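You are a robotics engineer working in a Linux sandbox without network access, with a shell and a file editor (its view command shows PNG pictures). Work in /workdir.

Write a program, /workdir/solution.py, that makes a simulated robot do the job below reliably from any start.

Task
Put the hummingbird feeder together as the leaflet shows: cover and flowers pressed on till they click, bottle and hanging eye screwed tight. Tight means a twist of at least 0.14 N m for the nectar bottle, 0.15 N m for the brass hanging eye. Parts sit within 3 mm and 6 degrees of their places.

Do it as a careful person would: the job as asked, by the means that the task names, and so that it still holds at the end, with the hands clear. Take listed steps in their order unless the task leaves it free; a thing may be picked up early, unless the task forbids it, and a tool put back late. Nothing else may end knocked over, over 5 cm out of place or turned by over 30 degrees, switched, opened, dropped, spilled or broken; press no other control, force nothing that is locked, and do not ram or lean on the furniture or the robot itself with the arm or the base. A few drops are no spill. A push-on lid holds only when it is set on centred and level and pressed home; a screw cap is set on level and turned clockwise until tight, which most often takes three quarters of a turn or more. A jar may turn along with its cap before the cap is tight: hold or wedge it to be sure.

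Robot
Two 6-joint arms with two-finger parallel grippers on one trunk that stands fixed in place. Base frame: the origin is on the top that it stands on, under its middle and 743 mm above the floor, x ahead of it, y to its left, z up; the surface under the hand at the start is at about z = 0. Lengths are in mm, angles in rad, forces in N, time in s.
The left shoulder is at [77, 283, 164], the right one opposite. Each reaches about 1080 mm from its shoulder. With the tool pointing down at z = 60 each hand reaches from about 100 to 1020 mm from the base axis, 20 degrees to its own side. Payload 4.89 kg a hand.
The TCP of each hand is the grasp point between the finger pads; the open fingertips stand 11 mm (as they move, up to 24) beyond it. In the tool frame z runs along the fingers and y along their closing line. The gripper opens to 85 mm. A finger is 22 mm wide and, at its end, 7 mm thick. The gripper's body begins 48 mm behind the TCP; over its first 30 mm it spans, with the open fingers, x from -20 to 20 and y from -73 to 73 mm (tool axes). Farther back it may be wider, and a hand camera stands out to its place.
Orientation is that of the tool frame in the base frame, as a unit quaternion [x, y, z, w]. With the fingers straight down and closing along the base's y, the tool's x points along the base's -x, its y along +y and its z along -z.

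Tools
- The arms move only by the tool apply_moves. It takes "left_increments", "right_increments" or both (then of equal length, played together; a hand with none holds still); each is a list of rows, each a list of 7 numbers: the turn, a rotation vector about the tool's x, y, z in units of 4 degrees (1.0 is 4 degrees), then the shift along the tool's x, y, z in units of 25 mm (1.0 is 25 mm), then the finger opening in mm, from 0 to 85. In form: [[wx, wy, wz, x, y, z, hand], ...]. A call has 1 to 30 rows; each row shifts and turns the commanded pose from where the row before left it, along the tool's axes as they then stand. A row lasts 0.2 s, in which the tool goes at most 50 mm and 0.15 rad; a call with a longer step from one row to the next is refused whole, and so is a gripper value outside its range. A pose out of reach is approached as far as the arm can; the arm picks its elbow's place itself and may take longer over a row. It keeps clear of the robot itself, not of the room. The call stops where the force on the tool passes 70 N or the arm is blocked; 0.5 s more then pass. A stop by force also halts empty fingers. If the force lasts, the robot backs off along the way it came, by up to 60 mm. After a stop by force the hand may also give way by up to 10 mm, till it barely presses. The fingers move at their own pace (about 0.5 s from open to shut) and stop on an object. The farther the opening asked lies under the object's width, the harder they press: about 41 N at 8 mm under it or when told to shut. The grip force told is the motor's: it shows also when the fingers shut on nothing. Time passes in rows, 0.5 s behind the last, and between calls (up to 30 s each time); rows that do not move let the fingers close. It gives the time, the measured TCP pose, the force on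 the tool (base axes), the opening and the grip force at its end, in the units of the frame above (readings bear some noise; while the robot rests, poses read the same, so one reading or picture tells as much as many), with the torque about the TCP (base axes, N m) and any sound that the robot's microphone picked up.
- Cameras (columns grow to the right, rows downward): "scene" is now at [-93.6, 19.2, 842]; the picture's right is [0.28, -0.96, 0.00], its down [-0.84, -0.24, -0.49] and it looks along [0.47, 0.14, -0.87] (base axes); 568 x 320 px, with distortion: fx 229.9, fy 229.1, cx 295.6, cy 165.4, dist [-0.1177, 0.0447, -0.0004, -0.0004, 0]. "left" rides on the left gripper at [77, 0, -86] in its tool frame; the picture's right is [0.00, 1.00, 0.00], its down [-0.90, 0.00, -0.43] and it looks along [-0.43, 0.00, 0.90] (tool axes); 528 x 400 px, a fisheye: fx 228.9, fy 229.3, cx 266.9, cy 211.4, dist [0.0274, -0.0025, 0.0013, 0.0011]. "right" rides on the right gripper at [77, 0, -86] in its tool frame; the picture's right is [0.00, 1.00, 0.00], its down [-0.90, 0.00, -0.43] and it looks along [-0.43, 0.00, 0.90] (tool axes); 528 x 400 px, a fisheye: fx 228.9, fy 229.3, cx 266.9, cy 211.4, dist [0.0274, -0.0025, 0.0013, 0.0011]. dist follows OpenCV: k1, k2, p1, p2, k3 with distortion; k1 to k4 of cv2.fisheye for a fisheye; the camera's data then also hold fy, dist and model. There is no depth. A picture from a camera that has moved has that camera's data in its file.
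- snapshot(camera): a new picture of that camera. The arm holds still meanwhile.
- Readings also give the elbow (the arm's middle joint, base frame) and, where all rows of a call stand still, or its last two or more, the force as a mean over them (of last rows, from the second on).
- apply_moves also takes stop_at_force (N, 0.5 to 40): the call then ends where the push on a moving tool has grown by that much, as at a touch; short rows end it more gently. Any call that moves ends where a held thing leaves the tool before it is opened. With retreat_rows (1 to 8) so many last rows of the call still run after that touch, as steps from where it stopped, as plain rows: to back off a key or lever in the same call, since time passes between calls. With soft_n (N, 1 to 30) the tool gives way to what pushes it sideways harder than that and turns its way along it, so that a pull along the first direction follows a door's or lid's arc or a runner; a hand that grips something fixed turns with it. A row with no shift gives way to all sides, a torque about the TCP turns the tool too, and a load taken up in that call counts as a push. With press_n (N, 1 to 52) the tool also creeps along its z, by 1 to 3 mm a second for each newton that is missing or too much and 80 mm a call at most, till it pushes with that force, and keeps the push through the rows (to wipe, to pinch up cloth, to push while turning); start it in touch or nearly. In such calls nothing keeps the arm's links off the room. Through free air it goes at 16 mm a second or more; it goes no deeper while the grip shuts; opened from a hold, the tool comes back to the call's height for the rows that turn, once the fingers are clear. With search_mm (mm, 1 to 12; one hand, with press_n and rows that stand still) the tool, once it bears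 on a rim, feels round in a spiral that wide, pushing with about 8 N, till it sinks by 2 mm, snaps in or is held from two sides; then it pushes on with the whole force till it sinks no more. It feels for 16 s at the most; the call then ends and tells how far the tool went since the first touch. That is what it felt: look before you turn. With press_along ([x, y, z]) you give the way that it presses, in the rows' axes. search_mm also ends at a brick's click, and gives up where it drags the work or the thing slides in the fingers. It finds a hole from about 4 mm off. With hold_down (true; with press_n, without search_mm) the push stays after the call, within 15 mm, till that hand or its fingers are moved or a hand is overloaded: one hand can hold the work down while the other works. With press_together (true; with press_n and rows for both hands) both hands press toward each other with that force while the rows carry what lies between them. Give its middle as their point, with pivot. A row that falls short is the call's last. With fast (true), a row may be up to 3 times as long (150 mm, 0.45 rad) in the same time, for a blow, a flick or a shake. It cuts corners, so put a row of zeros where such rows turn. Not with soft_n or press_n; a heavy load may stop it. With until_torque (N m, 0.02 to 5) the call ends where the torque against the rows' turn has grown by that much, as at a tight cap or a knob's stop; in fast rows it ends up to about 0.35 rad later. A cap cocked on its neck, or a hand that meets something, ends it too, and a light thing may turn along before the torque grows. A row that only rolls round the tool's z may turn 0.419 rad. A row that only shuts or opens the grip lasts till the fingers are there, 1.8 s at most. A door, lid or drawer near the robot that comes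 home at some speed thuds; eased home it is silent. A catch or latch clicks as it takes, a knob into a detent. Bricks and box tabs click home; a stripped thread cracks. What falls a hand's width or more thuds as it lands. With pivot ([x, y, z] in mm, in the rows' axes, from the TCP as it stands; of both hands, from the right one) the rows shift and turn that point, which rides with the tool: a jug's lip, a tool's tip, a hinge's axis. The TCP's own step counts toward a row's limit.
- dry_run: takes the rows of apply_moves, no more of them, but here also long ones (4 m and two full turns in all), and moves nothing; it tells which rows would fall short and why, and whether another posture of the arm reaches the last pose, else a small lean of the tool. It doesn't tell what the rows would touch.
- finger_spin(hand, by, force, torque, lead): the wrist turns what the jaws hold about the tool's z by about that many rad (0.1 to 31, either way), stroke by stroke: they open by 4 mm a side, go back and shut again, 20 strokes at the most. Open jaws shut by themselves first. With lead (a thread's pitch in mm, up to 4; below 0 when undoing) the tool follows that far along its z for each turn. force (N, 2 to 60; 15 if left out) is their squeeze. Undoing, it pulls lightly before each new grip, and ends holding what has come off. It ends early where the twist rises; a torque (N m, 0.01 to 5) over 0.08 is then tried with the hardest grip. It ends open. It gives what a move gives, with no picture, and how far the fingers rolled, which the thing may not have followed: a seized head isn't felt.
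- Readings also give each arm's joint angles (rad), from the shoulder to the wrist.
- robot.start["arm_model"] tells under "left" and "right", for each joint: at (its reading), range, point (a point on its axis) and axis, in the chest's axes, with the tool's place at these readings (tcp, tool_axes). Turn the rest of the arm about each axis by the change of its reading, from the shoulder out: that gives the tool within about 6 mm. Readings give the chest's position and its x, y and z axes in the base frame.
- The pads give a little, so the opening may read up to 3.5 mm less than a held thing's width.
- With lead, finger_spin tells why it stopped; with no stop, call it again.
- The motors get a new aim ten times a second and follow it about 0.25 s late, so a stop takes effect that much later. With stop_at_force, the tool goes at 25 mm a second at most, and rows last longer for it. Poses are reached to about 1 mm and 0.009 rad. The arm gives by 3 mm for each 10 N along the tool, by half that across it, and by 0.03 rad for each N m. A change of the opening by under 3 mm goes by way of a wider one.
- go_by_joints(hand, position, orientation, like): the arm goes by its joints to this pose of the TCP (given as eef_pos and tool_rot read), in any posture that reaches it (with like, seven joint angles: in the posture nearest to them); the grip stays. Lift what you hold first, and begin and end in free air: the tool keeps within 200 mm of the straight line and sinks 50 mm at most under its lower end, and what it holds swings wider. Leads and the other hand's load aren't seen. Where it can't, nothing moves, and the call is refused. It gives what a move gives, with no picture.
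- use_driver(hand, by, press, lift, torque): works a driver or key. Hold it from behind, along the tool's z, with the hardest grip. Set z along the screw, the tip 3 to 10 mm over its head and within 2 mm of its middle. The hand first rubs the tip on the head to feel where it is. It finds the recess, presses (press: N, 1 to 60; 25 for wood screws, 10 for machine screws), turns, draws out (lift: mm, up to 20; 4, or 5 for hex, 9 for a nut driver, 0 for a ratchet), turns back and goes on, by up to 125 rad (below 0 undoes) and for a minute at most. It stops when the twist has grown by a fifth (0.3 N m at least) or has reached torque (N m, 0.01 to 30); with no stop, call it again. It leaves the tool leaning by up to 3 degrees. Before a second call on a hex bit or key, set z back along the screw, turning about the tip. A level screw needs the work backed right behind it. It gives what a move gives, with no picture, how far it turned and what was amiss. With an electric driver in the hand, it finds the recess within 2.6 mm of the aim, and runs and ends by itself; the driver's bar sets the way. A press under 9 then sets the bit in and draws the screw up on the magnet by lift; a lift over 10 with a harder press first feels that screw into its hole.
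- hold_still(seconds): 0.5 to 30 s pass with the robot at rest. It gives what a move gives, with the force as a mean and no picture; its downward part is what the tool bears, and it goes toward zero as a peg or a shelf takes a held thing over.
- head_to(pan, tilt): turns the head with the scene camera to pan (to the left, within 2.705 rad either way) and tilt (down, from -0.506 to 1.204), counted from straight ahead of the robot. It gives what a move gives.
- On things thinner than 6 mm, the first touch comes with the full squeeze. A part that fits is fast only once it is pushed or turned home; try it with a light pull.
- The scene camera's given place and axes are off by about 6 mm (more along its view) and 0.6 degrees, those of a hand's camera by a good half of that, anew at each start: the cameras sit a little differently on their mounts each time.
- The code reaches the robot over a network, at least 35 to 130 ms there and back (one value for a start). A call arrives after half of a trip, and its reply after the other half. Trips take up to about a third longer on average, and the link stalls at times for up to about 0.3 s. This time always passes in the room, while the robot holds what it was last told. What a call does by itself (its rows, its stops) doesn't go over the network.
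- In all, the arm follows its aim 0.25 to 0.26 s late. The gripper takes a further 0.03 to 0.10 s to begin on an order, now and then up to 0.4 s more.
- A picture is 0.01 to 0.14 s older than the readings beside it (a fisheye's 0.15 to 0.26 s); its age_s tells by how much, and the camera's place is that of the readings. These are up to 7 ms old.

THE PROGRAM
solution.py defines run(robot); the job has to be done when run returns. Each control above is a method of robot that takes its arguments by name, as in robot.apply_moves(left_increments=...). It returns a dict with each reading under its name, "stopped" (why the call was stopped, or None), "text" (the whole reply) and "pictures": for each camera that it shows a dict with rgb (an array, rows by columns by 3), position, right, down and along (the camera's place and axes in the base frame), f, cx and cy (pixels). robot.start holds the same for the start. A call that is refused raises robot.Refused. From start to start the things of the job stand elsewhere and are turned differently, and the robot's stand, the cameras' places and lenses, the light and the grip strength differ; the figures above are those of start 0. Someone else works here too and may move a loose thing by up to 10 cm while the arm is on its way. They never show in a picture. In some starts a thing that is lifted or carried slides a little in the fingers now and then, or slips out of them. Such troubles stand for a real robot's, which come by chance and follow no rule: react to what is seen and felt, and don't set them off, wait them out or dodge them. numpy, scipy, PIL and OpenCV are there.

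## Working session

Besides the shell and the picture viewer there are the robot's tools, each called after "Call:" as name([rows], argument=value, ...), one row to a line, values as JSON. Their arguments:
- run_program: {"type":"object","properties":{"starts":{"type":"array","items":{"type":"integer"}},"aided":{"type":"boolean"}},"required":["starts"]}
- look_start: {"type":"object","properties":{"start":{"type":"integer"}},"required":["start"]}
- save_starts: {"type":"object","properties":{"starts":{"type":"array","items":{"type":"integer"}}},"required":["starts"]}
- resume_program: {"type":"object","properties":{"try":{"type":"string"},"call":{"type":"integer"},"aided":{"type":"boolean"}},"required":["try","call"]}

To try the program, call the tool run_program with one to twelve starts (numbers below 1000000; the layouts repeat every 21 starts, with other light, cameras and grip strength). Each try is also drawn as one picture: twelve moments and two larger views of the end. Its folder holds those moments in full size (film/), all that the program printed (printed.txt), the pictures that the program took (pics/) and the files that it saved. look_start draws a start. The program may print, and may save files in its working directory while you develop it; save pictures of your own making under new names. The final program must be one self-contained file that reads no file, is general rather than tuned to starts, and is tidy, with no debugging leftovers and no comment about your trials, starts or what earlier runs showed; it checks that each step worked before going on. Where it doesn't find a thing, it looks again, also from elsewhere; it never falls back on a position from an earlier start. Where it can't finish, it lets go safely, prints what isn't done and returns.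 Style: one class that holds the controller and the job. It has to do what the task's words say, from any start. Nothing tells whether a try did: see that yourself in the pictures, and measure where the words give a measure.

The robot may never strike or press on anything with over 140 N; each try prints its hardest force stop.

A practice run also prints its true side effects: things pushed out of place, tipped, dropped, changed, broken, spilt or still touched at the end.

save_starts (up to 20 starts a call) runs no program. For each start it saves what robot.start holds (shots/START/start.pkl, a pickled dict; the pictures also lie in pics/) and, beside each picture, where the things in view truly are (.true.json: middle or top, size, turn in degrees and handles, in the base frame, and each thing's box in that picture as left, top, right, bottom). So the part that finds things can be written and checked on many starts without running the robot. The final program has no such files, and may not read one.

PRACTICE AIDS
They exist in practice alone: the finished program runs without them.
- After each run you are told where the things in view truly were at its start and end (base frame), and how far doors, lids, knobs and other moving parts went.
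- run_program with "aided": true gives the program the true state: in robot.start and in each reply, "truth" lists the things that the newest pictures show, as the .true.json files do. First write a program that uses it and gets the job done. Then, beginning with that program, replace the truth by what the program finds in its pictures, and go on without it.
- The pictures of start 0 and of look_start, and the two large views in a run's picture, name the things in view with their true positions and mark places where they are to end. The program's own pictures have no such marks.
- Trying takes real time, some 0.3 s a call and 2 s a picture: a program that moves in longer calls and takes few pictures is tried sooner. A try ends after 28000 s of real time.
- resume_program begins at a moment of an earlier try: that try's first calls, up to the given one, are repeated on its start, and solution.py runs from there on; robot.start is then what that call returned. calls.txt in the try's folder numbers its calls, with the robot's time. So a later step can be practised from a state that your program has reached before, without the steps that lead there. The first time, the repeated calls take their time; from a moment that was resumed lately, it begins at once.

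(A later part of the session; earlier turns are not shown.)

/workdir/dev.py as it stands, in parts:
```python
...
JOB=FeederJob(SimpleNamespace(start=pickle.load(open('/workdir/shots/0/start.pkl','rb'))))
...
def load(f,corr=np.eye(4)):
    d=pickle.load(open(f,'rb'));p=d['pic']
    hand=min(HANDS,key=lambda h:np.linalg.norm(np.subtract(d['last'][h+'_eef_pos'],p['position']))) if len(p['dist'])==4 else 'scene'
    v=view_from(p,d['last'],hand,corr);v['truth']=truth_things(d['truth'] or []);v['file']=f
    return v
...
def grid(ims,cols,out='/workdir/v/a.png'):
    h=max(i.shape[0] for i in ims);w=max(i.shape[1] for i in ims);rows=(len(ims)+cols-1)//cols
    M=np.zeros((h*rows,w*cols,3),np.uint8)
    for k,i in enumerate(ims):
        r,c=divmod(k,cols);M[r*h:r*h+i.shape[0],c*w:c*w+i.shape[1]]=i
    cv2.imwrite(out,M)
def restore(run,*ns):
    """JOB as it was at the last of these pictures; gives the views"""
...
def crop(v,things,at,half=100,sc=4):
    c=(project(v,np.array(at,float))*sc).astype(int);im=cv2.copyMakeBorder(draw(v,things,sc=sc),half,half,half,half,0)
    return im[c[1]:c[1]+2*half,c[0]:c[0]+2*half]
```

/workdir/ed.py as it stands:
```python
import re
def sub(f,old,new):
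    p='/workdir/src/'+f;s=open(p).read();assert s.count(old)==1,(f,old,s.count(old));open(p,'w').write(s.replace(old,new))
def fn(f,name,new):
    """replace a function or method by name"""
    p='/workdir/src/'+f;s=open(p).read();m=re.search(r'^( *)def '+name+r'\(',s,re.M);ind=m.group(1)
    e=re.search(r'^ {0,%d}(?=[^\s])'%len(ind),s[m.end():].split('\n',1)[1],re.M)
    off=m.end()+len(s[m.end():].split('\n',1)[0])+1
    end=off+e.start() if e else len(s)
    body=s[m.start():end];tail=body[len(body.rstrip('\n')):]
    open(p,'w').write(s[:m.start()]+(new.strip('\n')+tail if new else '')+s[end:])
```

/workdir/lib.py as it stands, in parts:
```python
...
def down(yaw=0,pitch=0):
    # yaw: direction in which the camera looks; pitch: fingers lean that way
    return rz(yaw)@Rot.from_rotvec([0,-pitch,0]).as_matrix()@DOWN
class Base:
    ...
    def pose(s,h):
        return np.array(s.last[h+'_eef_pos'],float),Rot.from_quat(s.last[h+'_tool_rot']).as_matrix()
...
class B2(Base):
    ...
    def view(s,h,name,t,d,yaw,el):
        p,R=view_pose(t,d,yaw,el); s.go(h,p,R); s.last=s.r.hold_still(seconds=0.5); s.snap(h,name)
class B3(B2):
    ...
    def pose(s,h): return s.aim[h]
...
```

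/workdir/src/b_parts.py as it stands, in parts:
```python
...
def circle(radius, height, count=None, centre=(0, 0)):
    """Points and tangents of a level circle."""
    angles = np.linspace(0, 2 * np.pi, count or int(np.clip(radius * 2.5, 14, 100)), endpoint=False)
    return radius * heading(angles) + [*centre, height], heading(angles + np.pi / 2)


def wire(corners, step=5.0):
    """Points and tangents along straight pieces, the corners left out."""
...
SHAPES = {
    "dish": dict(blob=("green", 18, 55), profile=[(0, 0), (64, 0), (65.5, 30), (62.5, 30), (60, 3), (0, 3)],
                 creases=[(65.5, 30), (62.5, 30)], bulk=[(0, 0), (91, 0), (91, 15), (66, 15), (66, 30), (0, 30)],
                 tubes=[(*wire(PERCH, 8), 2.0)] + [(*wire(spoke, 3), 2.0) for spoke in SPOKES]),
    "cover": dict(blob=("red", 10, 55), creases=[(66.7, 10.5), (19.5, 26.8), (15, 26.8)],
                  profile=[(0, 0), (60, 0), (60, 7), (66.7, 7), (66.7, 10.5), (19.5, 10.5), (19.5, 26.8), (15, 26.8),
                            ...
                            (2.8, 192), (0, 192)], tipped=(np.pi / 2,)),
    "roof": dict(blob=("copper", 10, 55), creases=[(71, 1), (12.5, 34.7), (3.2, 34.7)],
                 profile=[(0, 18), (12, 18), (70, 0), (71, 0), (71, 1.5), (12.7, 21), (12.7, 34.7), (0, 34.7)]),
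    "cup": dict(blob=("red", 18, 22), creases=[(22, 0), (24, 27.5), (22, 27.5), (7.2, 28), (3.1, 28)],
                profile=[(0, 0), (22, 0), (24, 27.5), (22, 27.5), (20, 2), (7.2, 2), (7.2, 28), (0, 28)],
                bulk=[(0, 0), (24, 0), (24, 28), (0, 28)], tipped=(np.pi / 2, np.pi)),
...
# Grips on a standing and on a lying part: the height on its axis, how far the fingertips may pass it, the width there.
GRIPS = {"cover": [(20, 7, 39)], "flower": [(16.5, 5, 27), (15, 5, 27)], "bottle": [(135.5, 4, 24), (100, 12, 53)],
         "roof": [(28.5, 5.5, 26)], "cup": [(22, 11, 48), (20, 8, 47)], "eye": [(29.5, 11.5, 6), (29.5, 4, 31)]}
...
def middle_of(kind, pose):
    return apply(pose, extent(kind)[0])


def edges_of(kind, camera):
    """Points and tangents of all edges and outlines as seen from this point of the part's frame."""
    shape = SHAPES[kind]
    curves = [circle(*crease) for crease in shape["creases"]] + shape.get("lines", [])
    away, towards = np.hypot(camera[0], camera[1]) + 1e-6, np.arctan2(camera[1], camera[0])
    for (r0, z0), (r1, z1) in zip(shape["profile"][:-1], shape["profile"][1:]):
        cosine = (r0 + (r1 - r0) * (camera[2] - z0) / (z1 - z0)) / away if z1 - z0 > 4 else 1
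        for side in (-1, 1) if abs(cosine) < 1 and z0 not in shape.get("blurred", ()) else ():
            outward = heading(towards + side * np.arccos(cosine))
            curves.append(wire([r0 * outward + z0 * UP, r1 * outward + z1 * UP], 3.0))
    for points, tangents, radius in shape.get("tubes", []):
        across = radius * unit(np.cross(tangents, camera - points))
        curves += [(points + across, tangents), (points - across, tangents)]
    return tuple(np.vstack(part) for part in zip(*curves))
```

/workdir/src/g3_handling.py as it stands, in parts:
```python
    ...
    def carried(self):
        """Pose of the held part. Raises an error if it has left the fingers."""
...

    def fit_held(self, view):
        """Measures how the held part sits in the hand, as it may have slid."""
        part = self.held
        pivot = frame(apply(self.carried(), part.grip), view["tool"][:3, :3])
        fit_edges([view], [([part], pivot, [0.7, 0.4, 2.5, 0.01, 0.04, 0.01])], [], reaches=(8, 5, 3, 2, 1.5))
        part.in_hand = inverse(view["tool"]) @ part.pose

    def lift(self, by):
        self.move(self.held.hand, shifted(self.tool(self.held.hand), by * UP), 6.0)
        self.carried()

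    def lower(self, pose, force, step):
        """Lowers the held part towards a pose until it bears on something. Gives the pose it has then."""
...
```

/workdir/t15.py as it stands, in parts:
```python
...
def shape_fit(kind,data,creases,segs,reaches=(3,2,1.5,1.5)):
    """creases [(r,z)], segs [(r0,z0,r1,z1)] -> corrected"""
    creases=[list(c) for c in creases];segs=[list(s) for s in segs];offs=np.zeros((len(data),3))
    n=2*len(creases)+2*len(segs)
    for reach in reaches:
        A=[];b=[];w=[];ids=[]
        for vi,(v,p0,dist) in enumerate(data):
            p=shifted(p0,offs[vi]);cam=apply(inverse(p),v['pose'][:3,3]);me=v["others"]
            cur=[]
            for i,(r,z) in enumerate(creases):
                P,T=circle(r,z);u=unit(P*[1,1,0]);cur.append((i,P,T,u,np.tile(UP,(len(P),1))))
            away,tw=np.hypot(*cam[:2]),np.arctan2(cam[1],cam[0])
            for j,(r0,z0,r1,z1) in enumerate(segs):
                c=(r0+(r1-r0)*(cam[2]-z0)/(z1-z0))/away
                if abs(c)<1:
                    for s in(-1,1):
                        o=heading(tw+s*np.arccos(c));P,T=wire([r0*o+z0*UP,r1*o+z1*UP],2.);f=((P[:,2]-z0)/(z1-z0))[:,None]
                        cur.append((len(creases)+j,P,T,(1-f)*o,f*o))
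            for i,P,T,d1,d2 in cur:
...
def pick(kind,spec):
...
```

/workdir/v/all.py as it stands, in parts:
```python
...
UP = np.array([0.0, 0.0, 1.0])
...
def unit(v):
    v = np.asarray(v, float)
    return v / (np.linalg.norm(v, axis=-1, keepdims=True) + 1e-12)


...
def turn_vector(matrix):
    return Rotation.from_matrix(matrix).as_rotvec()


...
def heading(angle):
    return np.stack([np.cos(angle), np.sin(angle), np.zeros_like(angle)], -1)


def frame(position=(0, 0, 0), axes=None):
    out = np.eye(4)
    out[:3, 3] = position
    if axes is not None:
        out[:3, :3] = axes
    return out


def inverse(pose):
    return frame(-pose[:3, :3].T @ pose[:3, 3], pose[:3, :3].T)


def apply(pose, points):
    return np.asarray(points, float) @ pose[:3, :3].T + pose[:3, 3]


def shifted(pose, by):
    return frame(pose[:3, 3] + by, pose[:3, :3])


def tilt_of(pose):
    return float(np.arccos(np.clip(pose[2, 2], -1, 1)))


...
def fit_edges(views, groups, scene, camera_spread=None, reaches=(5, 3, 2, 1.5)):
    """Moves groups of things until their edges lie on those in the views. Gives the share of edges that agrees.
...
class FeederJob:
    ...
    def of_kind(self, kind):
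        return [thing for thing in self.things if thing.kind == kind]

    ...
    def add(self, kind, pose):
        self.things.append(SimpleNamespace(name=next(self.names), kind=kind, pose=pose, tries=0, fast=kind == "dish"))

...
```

View /workdir/v/a.png

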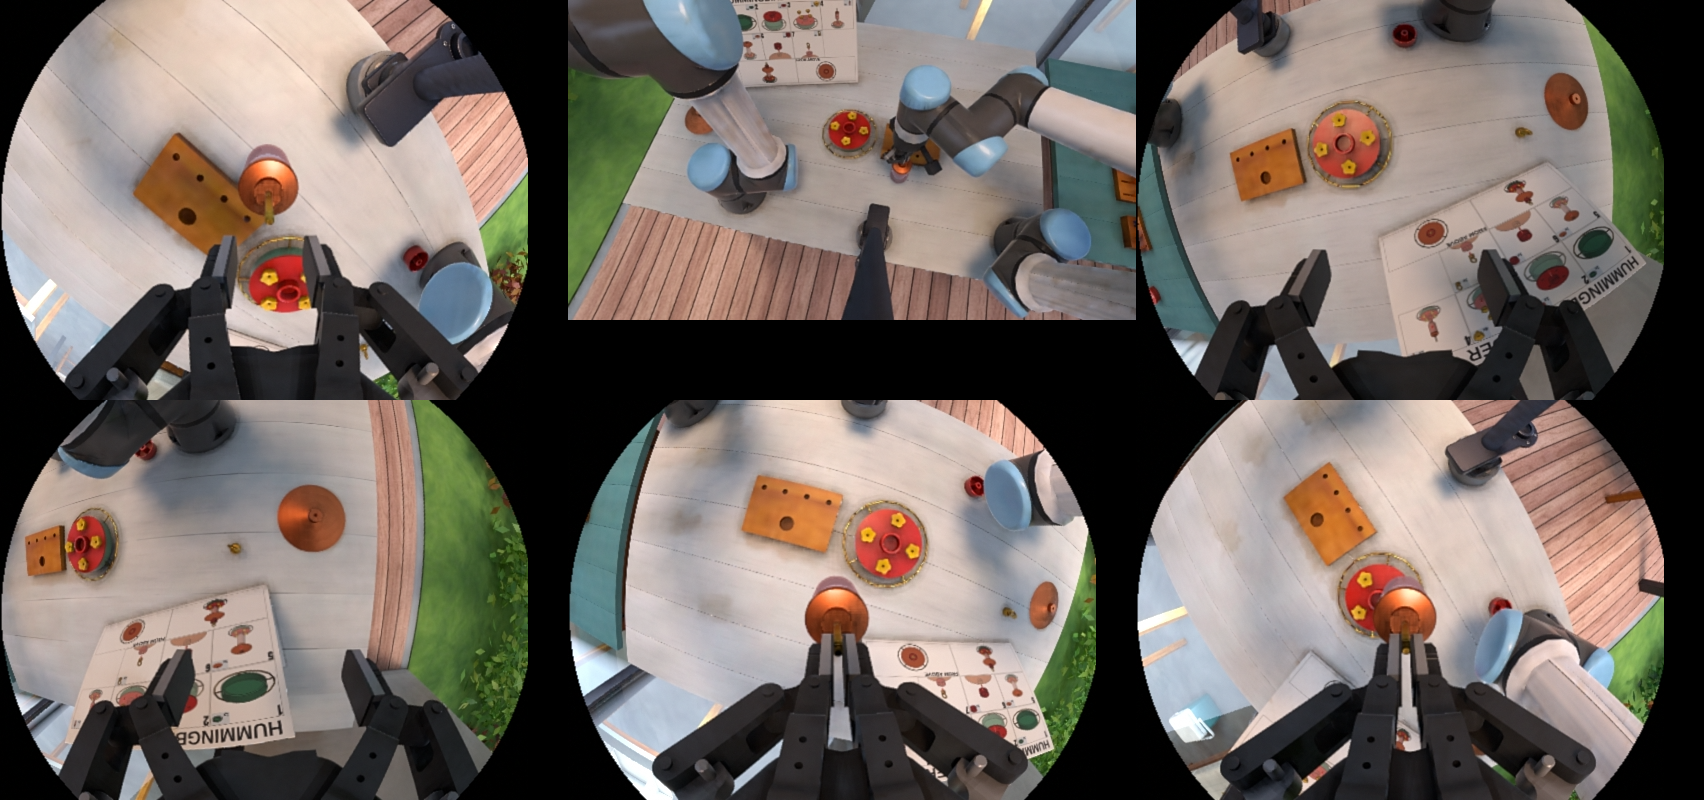

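```bash
cd /workdir && grep -n "" runs/023_start7/printed.txt | sed -n '10,88p' | grep -v " rec \|feeder True" | cut -c1-130; python - <<'E'
import pickle
s=pickle.load(open('/workdir/shots/0/start.pkl','rb'))
print(s['arm_model']['right']['range'])
for n in (44,116,117,125):
    d=pickle.load(open(f'/workdir/runs/023_start7/{n:03d}.pkl','rb'));print(n,[(t['name'].split()[-1],t['centre'],t['yaw'],t['tilt']) for t in d['truth'] if t['name'].split()[-1] in('dish','cover','bottle')])
for n in (41,42):
    d=pickle.load(open(f'/workdir/runs/023_start0/{n:03d}.pkl','rb'));print(n,[(t['name'].split()[-1],t['centre'],t['yaw'],t['tilt']) for t in d['truth'] if t['name'].split()[-1] in('dish','cover','bottle')])
E
grep -l finger_spin *.py
```

```text
10:120s c46 p17  held cover shift (0.2 0.2 0.5) deg (-0.1 -0.3 0.2) err(-0.5 0.4 -0.6) t0 dyaw0
12:123s c47 p17 FEEL cover (306.3 136.3 23.0)
13:128s c49 p17   low f2.5 (306.6 136.5 24.1) stop (-1.2 0.0 0.1)
14:130s c50 p17 HEARD ['snap']
15:130s c50 p17   low f4.0 (306.5 136.1 23.0) stop (-0.2 0.3 -1.1)
17:136s c54 p18 INSPECT cover 0.07629988091463957 err(-0.6 0.2 -0.6) t0 dyaw0 real241
20:151s c62 p20 GRIP flower right w27.4 lean0 roll-0.1 (-0.1 0.0 20.4)
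21:156s c65 p21  held flower shift (-0.0 0.5 -0.6) deg (0.0 -0.2 0.0) err(-0.3 0.6 0.1) t0
23:158s c66 p21 FEEL flower (353.3 135.7 25.0)
24:164s c69 p21   low f2.5 (354.2 135.8 34.4) stop (-0.5 0.2 1.5)
25:169s c72 p21   low f2.5 (352.0 136.0 28.1)  (0.3 0.5 -0.1)
26:171s c73 p21 HEARD ['snap']
27:171s c73 p21   low f4.0 (352.7 136.5 25.6) stop (-0.5 -0.6 0.5)
29:177s c77 p22 INSPECT flower 0.951835674866718 err(-0.6 0.6 -0.7) t0 real305
33:202s c89 p25 GRIP flower right w27.4 lean44 roll-0.7 (0.5 0.0 19.2)
34:204s c91 p26  held flower shift (0.0 -0.1 0.2) deg (0.0 -0.6 -0.0) err(0.9 -0.1 -1.2) t85
35:219s c98 p26   low f2.5 (438.1 5.3 1.0) stop (-0.8 -0.8 0.8)
36:222s c100 p26 PUT flower (438.1 5.3 1.0) tilt0
39:238s c109 p28 GRIP flower right w27.4 lean0 roll-0.1 (0.0 0.0 18.8)
40:242s c112 p29  held flower shift (0.0 0.3 -0.2) deg (-0.0 -0.2 -0.0) err(0.3 0.6 0.7) t1
42:244s c113 p29 FEEL flower (307.2 89.9 25.0)
43:251s c116 p29   low f2.5 (306.2 90.4 27.2)  (-0.4 -0.4 -0.4)
44:253s c117 p29 HEARD ['snap']
45:253s c117 p29   low f4.0 (306.3 90.8 25.6) stop (0.0 -1.5 -1.7)
47:258s c121 p30 INSPECT flower 0.6182139119083203 err(0.7 0.8 -0.8) t0 real430
51:283s c135 p33 GRIP flower right w27.4 lean25 roll-0.7 (-0.5 0.0 19.2)
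52:285s c137 p34  held flower shift (0.2 0.0 1.3) deg (0.0 1.3 -0.0) err(0.5 -0.4 -1.1) t51
53:296s c142 p34   low f2.5 (462.7 -18.3 -0.3) stop (-0.1 0.2 0.5)
54:300s c144 p34 PUT flower (462.7 -18.3 -0.3) tilt0
57:314s c152 p36 GRIP flower right w27.5 lean0 roll-0.0 (-0.3 0.0 19.2)
58:319s c155 p37  held flower shift (0.1 0.1 -0.1) deg (-0.0 -0.2 -0.0) err(-0.4 0.6 0.3) t0
60:322s c156 p37 FEEL flower (306.9 182.8 25.0)
61:328s c159 p37   low f2.5 (306.4 182.3 28.8)  (-0.1 -0.2 0.3)
62:331s c160 p37 HEARD ['snap']
63:331s c160 p37   low f4.0 (305.8 182.6 25.2) stop (0.9 -0.7 -1.6)
65:336s c164 p38 INSPECT flower 0.5919788918510065 err(-0.6 -0.4 -0.7) t0 real534
68:356s c172 p40 GRIP flower right w27.8 lean0 roll0.7 (0.0 0.0 18.9)
69:364s c175 p41  held flower shift (0.1 0.4 -0.4) deg (-0.0 -0.3 -0.0) err(-0.1 -0.0 0.1) t0
71:366s c176 p41 FEEL flower (259.8 136.0 25.0)
72:372s c178 p41   low f2.5 (259.8 137.2 32.4) stop (-0.8 -0.9 -0.7)
73:376s c181 p41   low f2.5 (260.0 135.5 32.1) stop (-0.5 1.3 -0.2)
74:380s c184 p41   low f2.5 (259.0 136.1 32.5) stop (1.5 0.3 0.1)
75:383s c187 p41   low f2.5 (261.2 134.4 34.2) stop (1.1 0.3 0.4)
76:388s c190 p41   low f2.5 (258.5 136.5 28.4) stop (0.6 -1.6 0.1)
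77:391s c191 p41 HEARD ['snap']
78:391s c191 p41   low f4.0 (257.8 136.0 25.5) stop (0.0 -2.5 0.1)
79:392s c192 p41 HEARD ['pop']
81:396s c195 p42 INSPECT flower 2.5329855292698156 err(-0.2 -0.6 -1.8) t0 real605
82:Trying again: the feeding flower is not home yet
84:410s c203 p43 GRIP flower right w27.7 lean0 roll-0.5 (-0.1 0.0 19.3)
85:411s c204 p43 HEARD ['snap']
86:411s c204 p43   low f4.0 (265.4 136.8 26.3) stop (0.1 0.7 0.1)
88:416s c208 p44 INSPECT flower 0.46959560903854936 err(-0.2 -0.1 -0.8) t0 real633
[[-2.96706, 2.96706], [-1.65806, 1.95477], [0.0, 0.0], [0.03491, 2.86234], [-1.15192, 4.76475], [-2.96706, 2.96706], [-3.05433, 3.05433]]
44 [('dish', [311.0, 136.0, 15.0], -91.0, 0), ('cover', [311.0, 137.0, 37.0], 0.0, 0), ('bottle', [186.0, -37.0, 96.0], -21.0, 0)]
116 [('dish', [311.0, 136.0, 15.0], -91.0, 0), ('cover', [311.0, 137.0, 37.0], 0.0, 0), ('bottle', [244.0, 117.0, 169.0], 63.0, 0)]
117 [('dish', [311.0, 137.0, 15.0], -98.0, 0), ('cover', [311.0, 138.0, 37.0], -29.0, 0), ('bottle', [311.0, 138.0, 130.0], 16.0, 0)]
125 [('dish', [311.0, 137.0, 15.0], -98.0, 0), ('cover', [311.0, 138.0, 37.0], -29.0, 0), ('bottle', [311.0, 138.0, 130.0], 16.0, 0)]
41 [('dish', [300.0, 99.0, 15.0], -178.0, 0), ('cover', [300.0, 99.0, 37.0], -88.0, 0), ('bottle', [233.0, 78.0, 167.0], -44.0, 1)]
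42 [('dish', [298.0, 97.0, 15.0], 122.0, 0), ('cover', [298.0, 97.0, 37.0], -148.0, 0), ('bottle', [298.0, 97.0, 130.0], -118.0, 0)]
```

```bash
cd /workdir && cat > t16.py <<'E'
exec(open('dev.py').read())
for run,ns,seats in (('023_start0',(21,25,29,37),[(301.4,53.4),(298.1,144.9),(346.4,101.2),(253.5,96.3)]),('023_start7',(21,29,37,41),[(353.3,135.7),(307.2,89.9),(306.9,182.8),(259.8,136)])):
    for n,s in zip(ns,seats):
        v,=restore(run,n);rad=unit(np.r_[s,0]-JOB.feeder[0].pose[:3,3])
        print(run,n,'closing axis vs radial %.0f'%np.degrees(np.arccos(abs(v['tool'][:3,1]@rad))))
E
python t16.py
```

```text
023_start0 21 closing axis vs radial 60
023_start0 25 closing axis vs radial 45
023_start0 29 closing axis vs radial 58
023_start0 37 closing axis vs radial 45
023_start7 21 closing axis vs radial 44
023_start7 29 closing axis vs radial 44
023_start7 37 closing axis vs radial 61
023_start7 41 closing axis vs radial 1
```

```bash
cd /workdir && python - <<'E'
exec(open('ed.py').read())
sub('b_parts.py','''creases=[(71, 1), (12.5, 34.7), (3.2, 34.7)],
                 profile=[(0, 18), (12, 18), (70, 0), (71, 0), (71, 1.5), (12.7, 21), (12.7, 34.7), (0, 34.7)]),''','''creases=[(70.6, 0.7), (12.9, 21.2), (12.2, 34.4), (3.1, 34.5)],
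                 profile=[(0, 18), (12, 18), (70, 0), (70.6, 0), (70.6, 1), (12.5, 21.2), (12.2, 34.4), (0, 34.4)]),''')
sub('b_parts.py','''creases=[(22, 0), (24, 27.5), (22, 27.5), (7.2, 28), (3.1, 28)],
                profile=[(0, 0), (22, 0), (24, 27.5), (22, 27.5), (20, 2), (7.2, 2), (7.2, 28), (0, 28)],''','''creases=[(21.7, 0.7), (23.8, 26), (22.3, 26), (7, 28), (3.3, 28)],
                profile=[(0, 0), (21.7, 0), (23.8, 26), (22.3, 26), (19.5, 2), (7, 2), (7, 28), (0, 28)],''')
E
cat > t16.py <<'E'
exec(open('t15.py').read().split("if __name__=='__main__':\n    D=pick")[0])
import warnings;warnings.simplefilter('ignore')
D=pick('cup',{'023_start0':[60,61,67,68,74,75,81,82,88,89,95,96],'023_start7':[126,127,129,130,132,133]})
shape_fit('cup',D,[(21.7, 0.7), (23.8, 26), (22.3, 26), (7, 28), (3.3, 28)],[(21.7,1,23.8,25)],(1.5,1,1,1))
D=pick('cup',{'023_start0':[69,76,83,90,97,104],'023_start7':[128,131,134,137,140,143,146,149]})
shape_fit('cup',D,[(21.7, 0.7), (23.8, 26), (22.3, 26), (7, 28), (3.3, 28)],[(21.7,1,23.8,25)],(3,2,1.5,1.5))
D=pick('cover',{'023_start0':[15,16,17,18,21,25],'023_start7':[15,16,17,18,21,22]})
for v,p,_ in D:
    p[2,3]={0:0}.get(round(p[2,3]),p[2,3])
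    if 20<p[2,3]<26:p[2,3]=23
shape_fit('cover',D,[(66.7, 10.5), (19.5, 26.8), (15, 26.8)],[(19.5,11,19.5,26)],(2,1.5,1.5))
E
python t16.py
```

```text
cup [21.92  0.95] n 915 agree 0.39 w 0.37
cup [24.01 25.97] n 1062 agree 0.63 w 0.68
cup [21.8  27.76] n 972 agree 0.42 w 0.48
cup [ 6.91 28.16] n 306 agree 0.60 w 0.69
cup [ 3.9  28.14] n 252 agree 0.48 w 0.62
cup [19.64  1.   24.42 25.  ] n 432 agree 0.43 w 0.57
offs rms [0.09 0.08 0.03] mean [-0.06  0.01  0.  ]
cup [20.56  0.57] n 656 agree 0.21 w 0.23
cup [24.3  25.45] n 759 agree 0.38 w 0.53
cup [21.91 26.6 ] n 770 agree 0.48 w 0.61
cup [ 7.17 27.83] n 238 agree 0.37 w 0.25
cup [ 3.43 27.95] n 196 agree 0.48 w 0.40
cup [18.47  1.   24.44 25.  ] n 336 agree 0.18 w 0.28
offs rms [0.07 0.11 0.07] mean [-0.06  0.02 -0.  ]
cover [66.8  10.64] n 1108 agree 0.64 w 0.66
cover [19.96 27.38] n 586 agree 0.42 w 0.30
cover [15.39 26.83] n 456 agree 0.50 w 0.46
cover [20.   11.   19.85 26.  ] n 168 agree 0.59 w 0.70
offs rms [0.15 0.25 0.03] mean [-0.06  0.05  0.  ]
```

```bash
cd /workdir && python - <<'E'
exec(open('ed.py').read())
fn('b_parts.py','edges_of','''
def crease_of(profile, crease, camera):
    """The part of a crease at which one of the two faces that meet there is turned to the camera."""
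    corner = np.argmin(np.linalg.norm(np.subtract(profile, crease), axis=1))
    points, tangents = circle(*crease)
    outward, sight = np.cross(tangents, UP), unit(camera - points)
    facing = [(sight * (rise * outward - spread * UP)).sum(1) > 0.05
              for spread, rise in unit(np.diff(profile[max(corner - 1, 0):corner + 2], axis=0))]
    return points[np.any(facing, 0)], tangents[np.any(facing, 0)]


def edges_of(kind, camera):
    """Points and tangents of all edges and outlines as seen from this point of the part's frame."""
    shape = SHAPES[kind]
    curves = [crease_of(shape["profile"], crease, camera) for crease in shape["creases"]] + shape.get("lines", [])
    away, towards = np.hypot(camera[0], camera[1]) + 1e-6, np.arctan2(camera[1], camera[0])
    for (r0, z0), (r1, z1) in zip(shape["profile"][:-1], shape["profile"][1:]):
        cosine = (r0 + (r1 - r0) * (camera[2] - z0) / (z1 - z0)) / away if z1 - z0 > 4 else 1
        for side in (-1, 1) if abs(cosine) < 1 and z0 not in shape.get("blurred", ()) else ():
            outward = heading(towards + side * np.arccos(cosine))
            curves.append(wire([r0 * outward + z0 * UP, r1 * outward + z1 * UP], 3.0))
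    for points, tangents, radius in shape.get("tubes", []):
        across = radius * unit(np.cross(tangents, camera - points))
        curves += [(points + across, tangents), (points - across, tangents)]
    return tuple(np.vstack(part) for part in zip(*curves))
''')
sub('b_parts.py','''(19.5, 2), (7, 2), (7, 28), (0, 28)],''','''(19.5, 2), (7, 2), (7, 28), (0, 28)], blurred=(2,),''')
E
sed -i 's/P,T=circle(r,z);u=/P,T=crease_of(SHAPES[kind]["profile"],(r,z),cam);u=/' t15.py; python t16.py
```

```text
cup [22.62  1.52] n 350 agree 0.67 w 0.64
cup [23.99 25.95] n 1062 agree 0.63 w 0.69
cup [21.83 27.77] n 972 agree 0.41 w 0.48
cup [ 6.96 28.14] n 306 agree 0.62 w 0.69
cup [ 3.87 28.06] n 252 agree 0.49 w 0.62
cup [19.57  1.   24.45 25.  ] n 432 agree 0.41 w 0.55
offs rms [0.1  0.08 0.03] mean [-0.05  0.    0.  ]
cup [22.29  1.36] n 281 agree 0.74 w 0.84
cup [24.32 25.44] n 760 agree 0.39 w 0.54
cup [21.83 26.62] n 756 agree 0.47 w 0.61
cup [ 7.18 27.84] n 238 agree 0.40 w 0.25
cup [ 3.46 27.97] n 196 agree 0.49 w 0.40
cup [18.42  1.   24.43 25.  ] n 336 agree 0.18 w 0.27
offs rms [0.1  0.13 0.07] mean [-0.09  0.03  0.  ]
cover [66.8  10.64] n 1108 agree 0.64 w 0.66
cover [19.96 27.38] n 586 agree 0.42 w 0.30
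cover [15.39 26.83] n 456 agree 0.50 w 0.46
cover [20.   11.   19.85 26.  ] n 168 agree 0.59 w 0.70
offs rms [0.15 0.25 0.03] mean [-0.06  0.05  0.  ]
```

```bash
cd /workdir && python - <<'E'
exec(open('ed.py').read())
sub('b_parts.py','''creases=[(21.7, 0.7), (23.8, 26), (22.3, 26), (7, 28), (3.3, 28)],
                profile=[(0, 0), (21.7, 0), (23.8, 26), (22.3, 26), (19.5, 2), (7, 2), (7, 28), (0, 28)], blurred=(2,),''','''creases=[(22.3, 1.4), (24.1, 25.7), (22, 26.6), (7, 28), (3.5, 28)],
                profile=[(0, 0), (22, 0), (24, 26), (22, 26), (19.5, 2), (7, 2), (7, 28), (0, 28)], blurred=(0, 2),''')
sub('b_parts.py','"bottle": [(135.5, 4, 24), (100, 12, 53)]','"bottle": [(158, 16, 5.5), (100, 12, 52)]')
fn('g3_handling.py','fit_held','''
    def fit_held(self, view):
        """Measures how the held part sits in the hand, as it may have slid down."""
        part, trials = self.held, []
        pivot = frame(apply(self.carried(), part.grip), view["tool"][:3, :3])
        for slide in np.arange(0, 40 if part.kind == "bottle" else 16, 4):
            trial = SimpleNamespace(kind=part.kind, pose=shifted(part.pose, -slide * UP))
            agreement = fit_edges([view], [([trial], pivot, [0.7, 0.4, 2.5, 0.01, 0.03, 0.01])], [], reaches=(5, 3, 2, 1.5))
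            trials.append((agreement - 0.01 * abs(trial.pose[2, 3] - part.pose[2, 3]) - 0.003 * slide, trial.pose))
        part.pose = max(trials, key=lambda entry: entry[0])[1]
        part.in_hand = inverse(view["tool"]) @ part.pose
''')
E
cat > t17.py <<'E'
exec(open('dev.py').read())
def err(t,v):
    m=middle_of(t.kind,t.pose);x=min([x for x in v['truth'] if x['kind']==t.kind],key=lambda x:np.linalg.norm(m-x['centre']));return v['tool'][:3,:3].T@(m-x['centre']),x['tilt']
def go(run,n):
    v,=restore(run,n);p=JOB.held
    if p is None:return
    if p.kind=='bottle':p.grip=135*UP
    b=p.in_hand;t=time.time();JOB.fit_held(v);e,tl=err(p,v)
    print(run[-1],n,p.kind,'shift',np.round(apply(p.in_hand,p.grip)-apply(b,p.grip),1),'deg',np.round(np.degrees(turn_vector(p.in_hand[:3,:3]@b[:3,:3].T)),1),'err',np.round(e,1),'tilt %.1f'%np.degrees(tilt_of(p.pose)),tl,'%.2fs'%(time.time()-t))
for n in (17,21,25,29,37,41,55,58,62,63,69,76,83,90,97,104):go('023_start0',n)
for n in (17,21,26,29,34,37,41,113,116,124,128,131,134,137):go('023_start7',n)
print('rod')
for n in (52,53,55,60,63,70,76,86,96,97):
    v,=restore('023_start7',n)
    if v['hand']!='right':continue
    p=JOB.of_kind('bottle')[0] if JOB.of_kind('bottle') else (JOB.add('bottle',np.eye(4)) or JOB.things[-1])
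    JOB.held=p;p.hand='right';p.width=5;p.grip=158*UP;p.in_hand=frame([0,0,176],np.diag([1.,-1,-1]));JOB.fit_held(v)
    print(n,p.in_hand[:3,3],np.round(err(p,v)[0],1),'tilt %.1f'%np.degrees(tilt_of(p.pose)),err(p,v)[1])
E
python t17.py
```

```text
0 17 cover shift [0.7 0.5 0.2] deg [-0.2 -0.4  0. ] err [0.5 0.4 0.1] tilt 0.5 0 0.14s
0 21 flower shift [-0.   0.5  0. ] deg [-0.  -0.2 -0. ] err [-0.1  0.6  0.3] tilt 0.2 1 0.07s
0 25 flower shift [-0.   0.3 -0.3] deg [ 0.  -0.3 -0. ] err [-0.3  0.3  0.5] tilt 0.2 0 0.07s
0 29 flower shift [0.1 0.1 0.5] deg [-0.  -0.2 -0. ] err [-0.8  0.3  0.9] tilt 0.2 1 0.07s
0 37 flower shift [ 0.1 -0.5  0.7] deg [ 0.   0.2 -0. ] err [-0.3  0.2  0.6] tilt 0.1 1 0.07s
0 41 bottle shift [ 0.5 -0.   1.6] deg [ 0.1  1.2 -0. ] err [-2.1  0.2  2.1] tilt 1.5 1 0.25s
0 55 roof shift [-0.4  0.2 -0.2] deg [ 0.2  0.1 -0. ] err [-0.2  0.8 -0. ] tilt 0.1 0 0.08s
0 58 roof shift [-0.1  0.2  0.1] deg [-0.2  0.1  0. ] err [0.1 0.  0.1] tilt 0.3 0 0.05s
0 62 cup shift [ 0.1 -0.1  4.8] deg [-0.  0. -0.] err [ 0.9 -0.6 13.8] tilt 0.2 0 0.06s
0 63 cup shift [-0.3  0.  -2. ] deg [0.1 2.7 0. ] err [0.2 0.  0.9] tilt 2.9 3 0.09s
0 69 cup shift [0.1 0.3 0.6] deg [-0.1  0.3  0. ] err [0.2 0.8 0.8] tilt 0.4 0 0.09s
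0 76 cup shift [-0.3  0.3  0.2] deg [-0.1  0.5 -0. ] err [0.1 0.9 0.2] tilt 0.6 0 0.08s
0 83 cup shift [-0.   0.2  0.3] deg [-0.2  0.4  0. ] err [ 0.  -0.2  0.3] tilt 0.1 0 0.09s
0 90 cup shift [-0.2  0.3  0.5] deg [ 0.1  0.5 -0. ] err [-0.1  0.8  0.6] tilt 0.5 0 0.09s
0 97 cup shift [-0.3  0.3  0.2] deg [-0.   0.5 -0. ] err [0.6 0.1 0.8] tilt 0.4 0 0.08s
0 104 cup shift [ 0.1  0.2 -3.6] deg [0.  0.4 0. ] err [ 0.8 -0.   0. ] tilt 0.4 0 0.08s
7 17 cover shift [0.2 0.2 0.5] deg [-0.1 -0.3  0.2] err [-0.2  0.7  0.6] tilt 0.2 0 0.09s
7 21 flower shift [-0.   0.5 -0.6] deg [ 0.  -0.1 -0. ] err [-0.2  0.7 -0. ] tilt 0.3 0 0.06s
7 26 flower shift [ 0.  -0.1  0.2] deg [ 0.  -0.5 -0. ] err [-1.4  0.5  0.4] tilt 86.6 85 0.06s
7 29 flower shift [ 0.   0.3 -0.2] deg [-0.  -0.1 -0. ] err [-0.6  0.2 -0.7] tilt 0.2 1 0.05s
7 34 flower shift [0.2 0.  1.3] deg [-0.   0.9 -0. ] err [-1.  -0.   0.7] tilt 51.9 51 0.06s
7 37 flower shift [-0.3  0.2  0.5] deg [-0.  -0.1 -0. ] err [-0.7  0.7  0.4] tilt 0.3 0 0.06s
7 41 flower shift [ 0.1  0.4 -0.4] deg [-0.  -0.2  0. ] err [ 0.   0.1 -0.1] tilt 0.4 0 0.06s
7 113 bottle shift [-1.5  0.1  5.4] deg [-0.1  1.4  0.1] err [-2.9  0.2  2. ] tilt 91.3 90 0.17s
7 116 bottle shift [0.4 0.1 2.4] deg [ 0.3  0.9 -0. ] err [-2.6 -0.5  2.8] tilt 0.6 0 0.20s
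7 124 roof shift [ 1.2 -0.3  0.6] deg [ 0.1  0.1 -0. ] err [ 0.7 -0.5  0.6] tilt 0.3 0 0.07s
7 128 cup shift [ 0.6  0.3 -0.9] deg [-0.2  0.2  0.1] err [-0.1  0.2 -0.3] tilt 0.3 0 0.08s
7 131 cup shift [ 0.3  0.2 -0.4] deg [-0.1  1.2  0. ] err [ 0.3  0.3 -0.3] tilt 1.2 0 0.08s
7 134 cup shift [-0.1  0.3 -0.8] deg [-0.1  1.1  0.1] err [ 0.4 -0.3 -0.8] tilt 1.1 0 0.09s
7 137 cup shift [-0.3  0.3 -0.6] deg [-0.  1.  0.] err [ 0.1 -0.3 -0.8] tilt 1.0 0 0.08s
rod
52 [  0.8   -0.22 181.7 ] [-1.6  0.1 -0.1] tilt 11.7 11
53 [  0.43  -0.32 181.45] [-0. -0. -0.] tilt 11.4 12
55 [  1.05  -0.02 180.65] [-1.   0.3 -0.8] tilt 11.1 11
60 [  0.53   0.09 179.33] [ 0.4  0.4 -9.5] tilt 11.6 11
63 [  0.24   0.19 178.77] [  0.4   0.  -10.3] tilt 11.7 11
70 [ -2.95   0.43 187.63] [-1.1  0.3 -1.4] tilt 10.2 10
76 [ -0.85  -0.3  195.45] [ 3.  -0.5 -2.6] tilt 12.0 7
86 [ -8.11   0.05 198.09] [ 4.9 -0.6 -2.3] tilt 10.7 4
96 [ -0.17   0.64 175.29] [ 15.4   0.3 -31.3] tilt 11.5 1
97 [ -1.78  -0.3  175.94] [ 14.9  -0.  -32.8] tilt 10.5 1
```

```bash
cd /workdir && cat > t18.py <<'E'
exec(open('dev.py').read())
ims=[]
for run,n in (('023_start0',41),('023_start7',53),('023_start7',60)):
    v,=restore(run,n)
    if n!=41:
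        p=JOB.of_kind('bottle')[0] if JOB.of_kind('bottle') else (JOB.add('bottle',np.eye(4)) or JOB.things[-1])
        JOB.held=p;p.hand='right';p.width=5;p.in_hand=frame([0,0,176],np.diag([1.,-1,-1]))
    p=JOB.held;p.grip=(135 if n==41 else 158)*UP
    pivot = frame(apply(JOB.carried(), p.grip), v["tool"][:3, :3])
    for slide in range(-4,20,4):
        t=SimpleNamespace(kind='bottle',pose=p.pose@frame(-slide*UP));a=fit_edges([v], [([t], pivot, [0.7, 0.4, 2.5, 0.01, 0.03, 0.01])], [], reaches=(5, 3, 2, 1.5))
        print(n,slide,'%.2f'%a,(inverse(v['tool'])@t.pose)[:3,3])
    JOB.fit_held(v)
    ims.append(crop(v,[('bottle',p.pose)],apply(p.pose,150*UP),half=400,sc=4)[:,100:700])
grid(ims,3)
E
python t18.py
```

```text
41 -4 0.48 [  2.14  -0.04 153.22]
41 0 0.47 [  2.03  -0.33 157.81]
41 4 0.46 [  0.61  -0.88 159.17]
41 8 0.47 [  0.38  -0.05 164.33]
41 12 0.44 [ -1.13  -0.02 169.96]
41 16 0.43 [ -1.81  -0.32 172.16]
53 -4 0.76 [  0.48  -0.31 181.17]
53 0 0.75 [  0.43  -0.32 181.45]
53 4 0.72 [  0.35  -0.33 181.8 ]
53 8 0.70 [  0.35  -0.33 182.08]
53 12 0.68 [  0.21  -0.26 182.85]
53 16 0.49 [ -2.69  -0.2  193.57]
60 -4 0.36 [  2.13   0.01 174.12]
60 0 0.52 [  0.53   0.09 179.33]
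60 4 0.50 [  0.2    0.09 180.9 ]
60 8 0.51 [ -1.56  -0.14 186.51]
60 12 0.67 [ -2.59  -0.08 190.07]
60 16 0.66 [ -2.63  -0.05 190.58]
```

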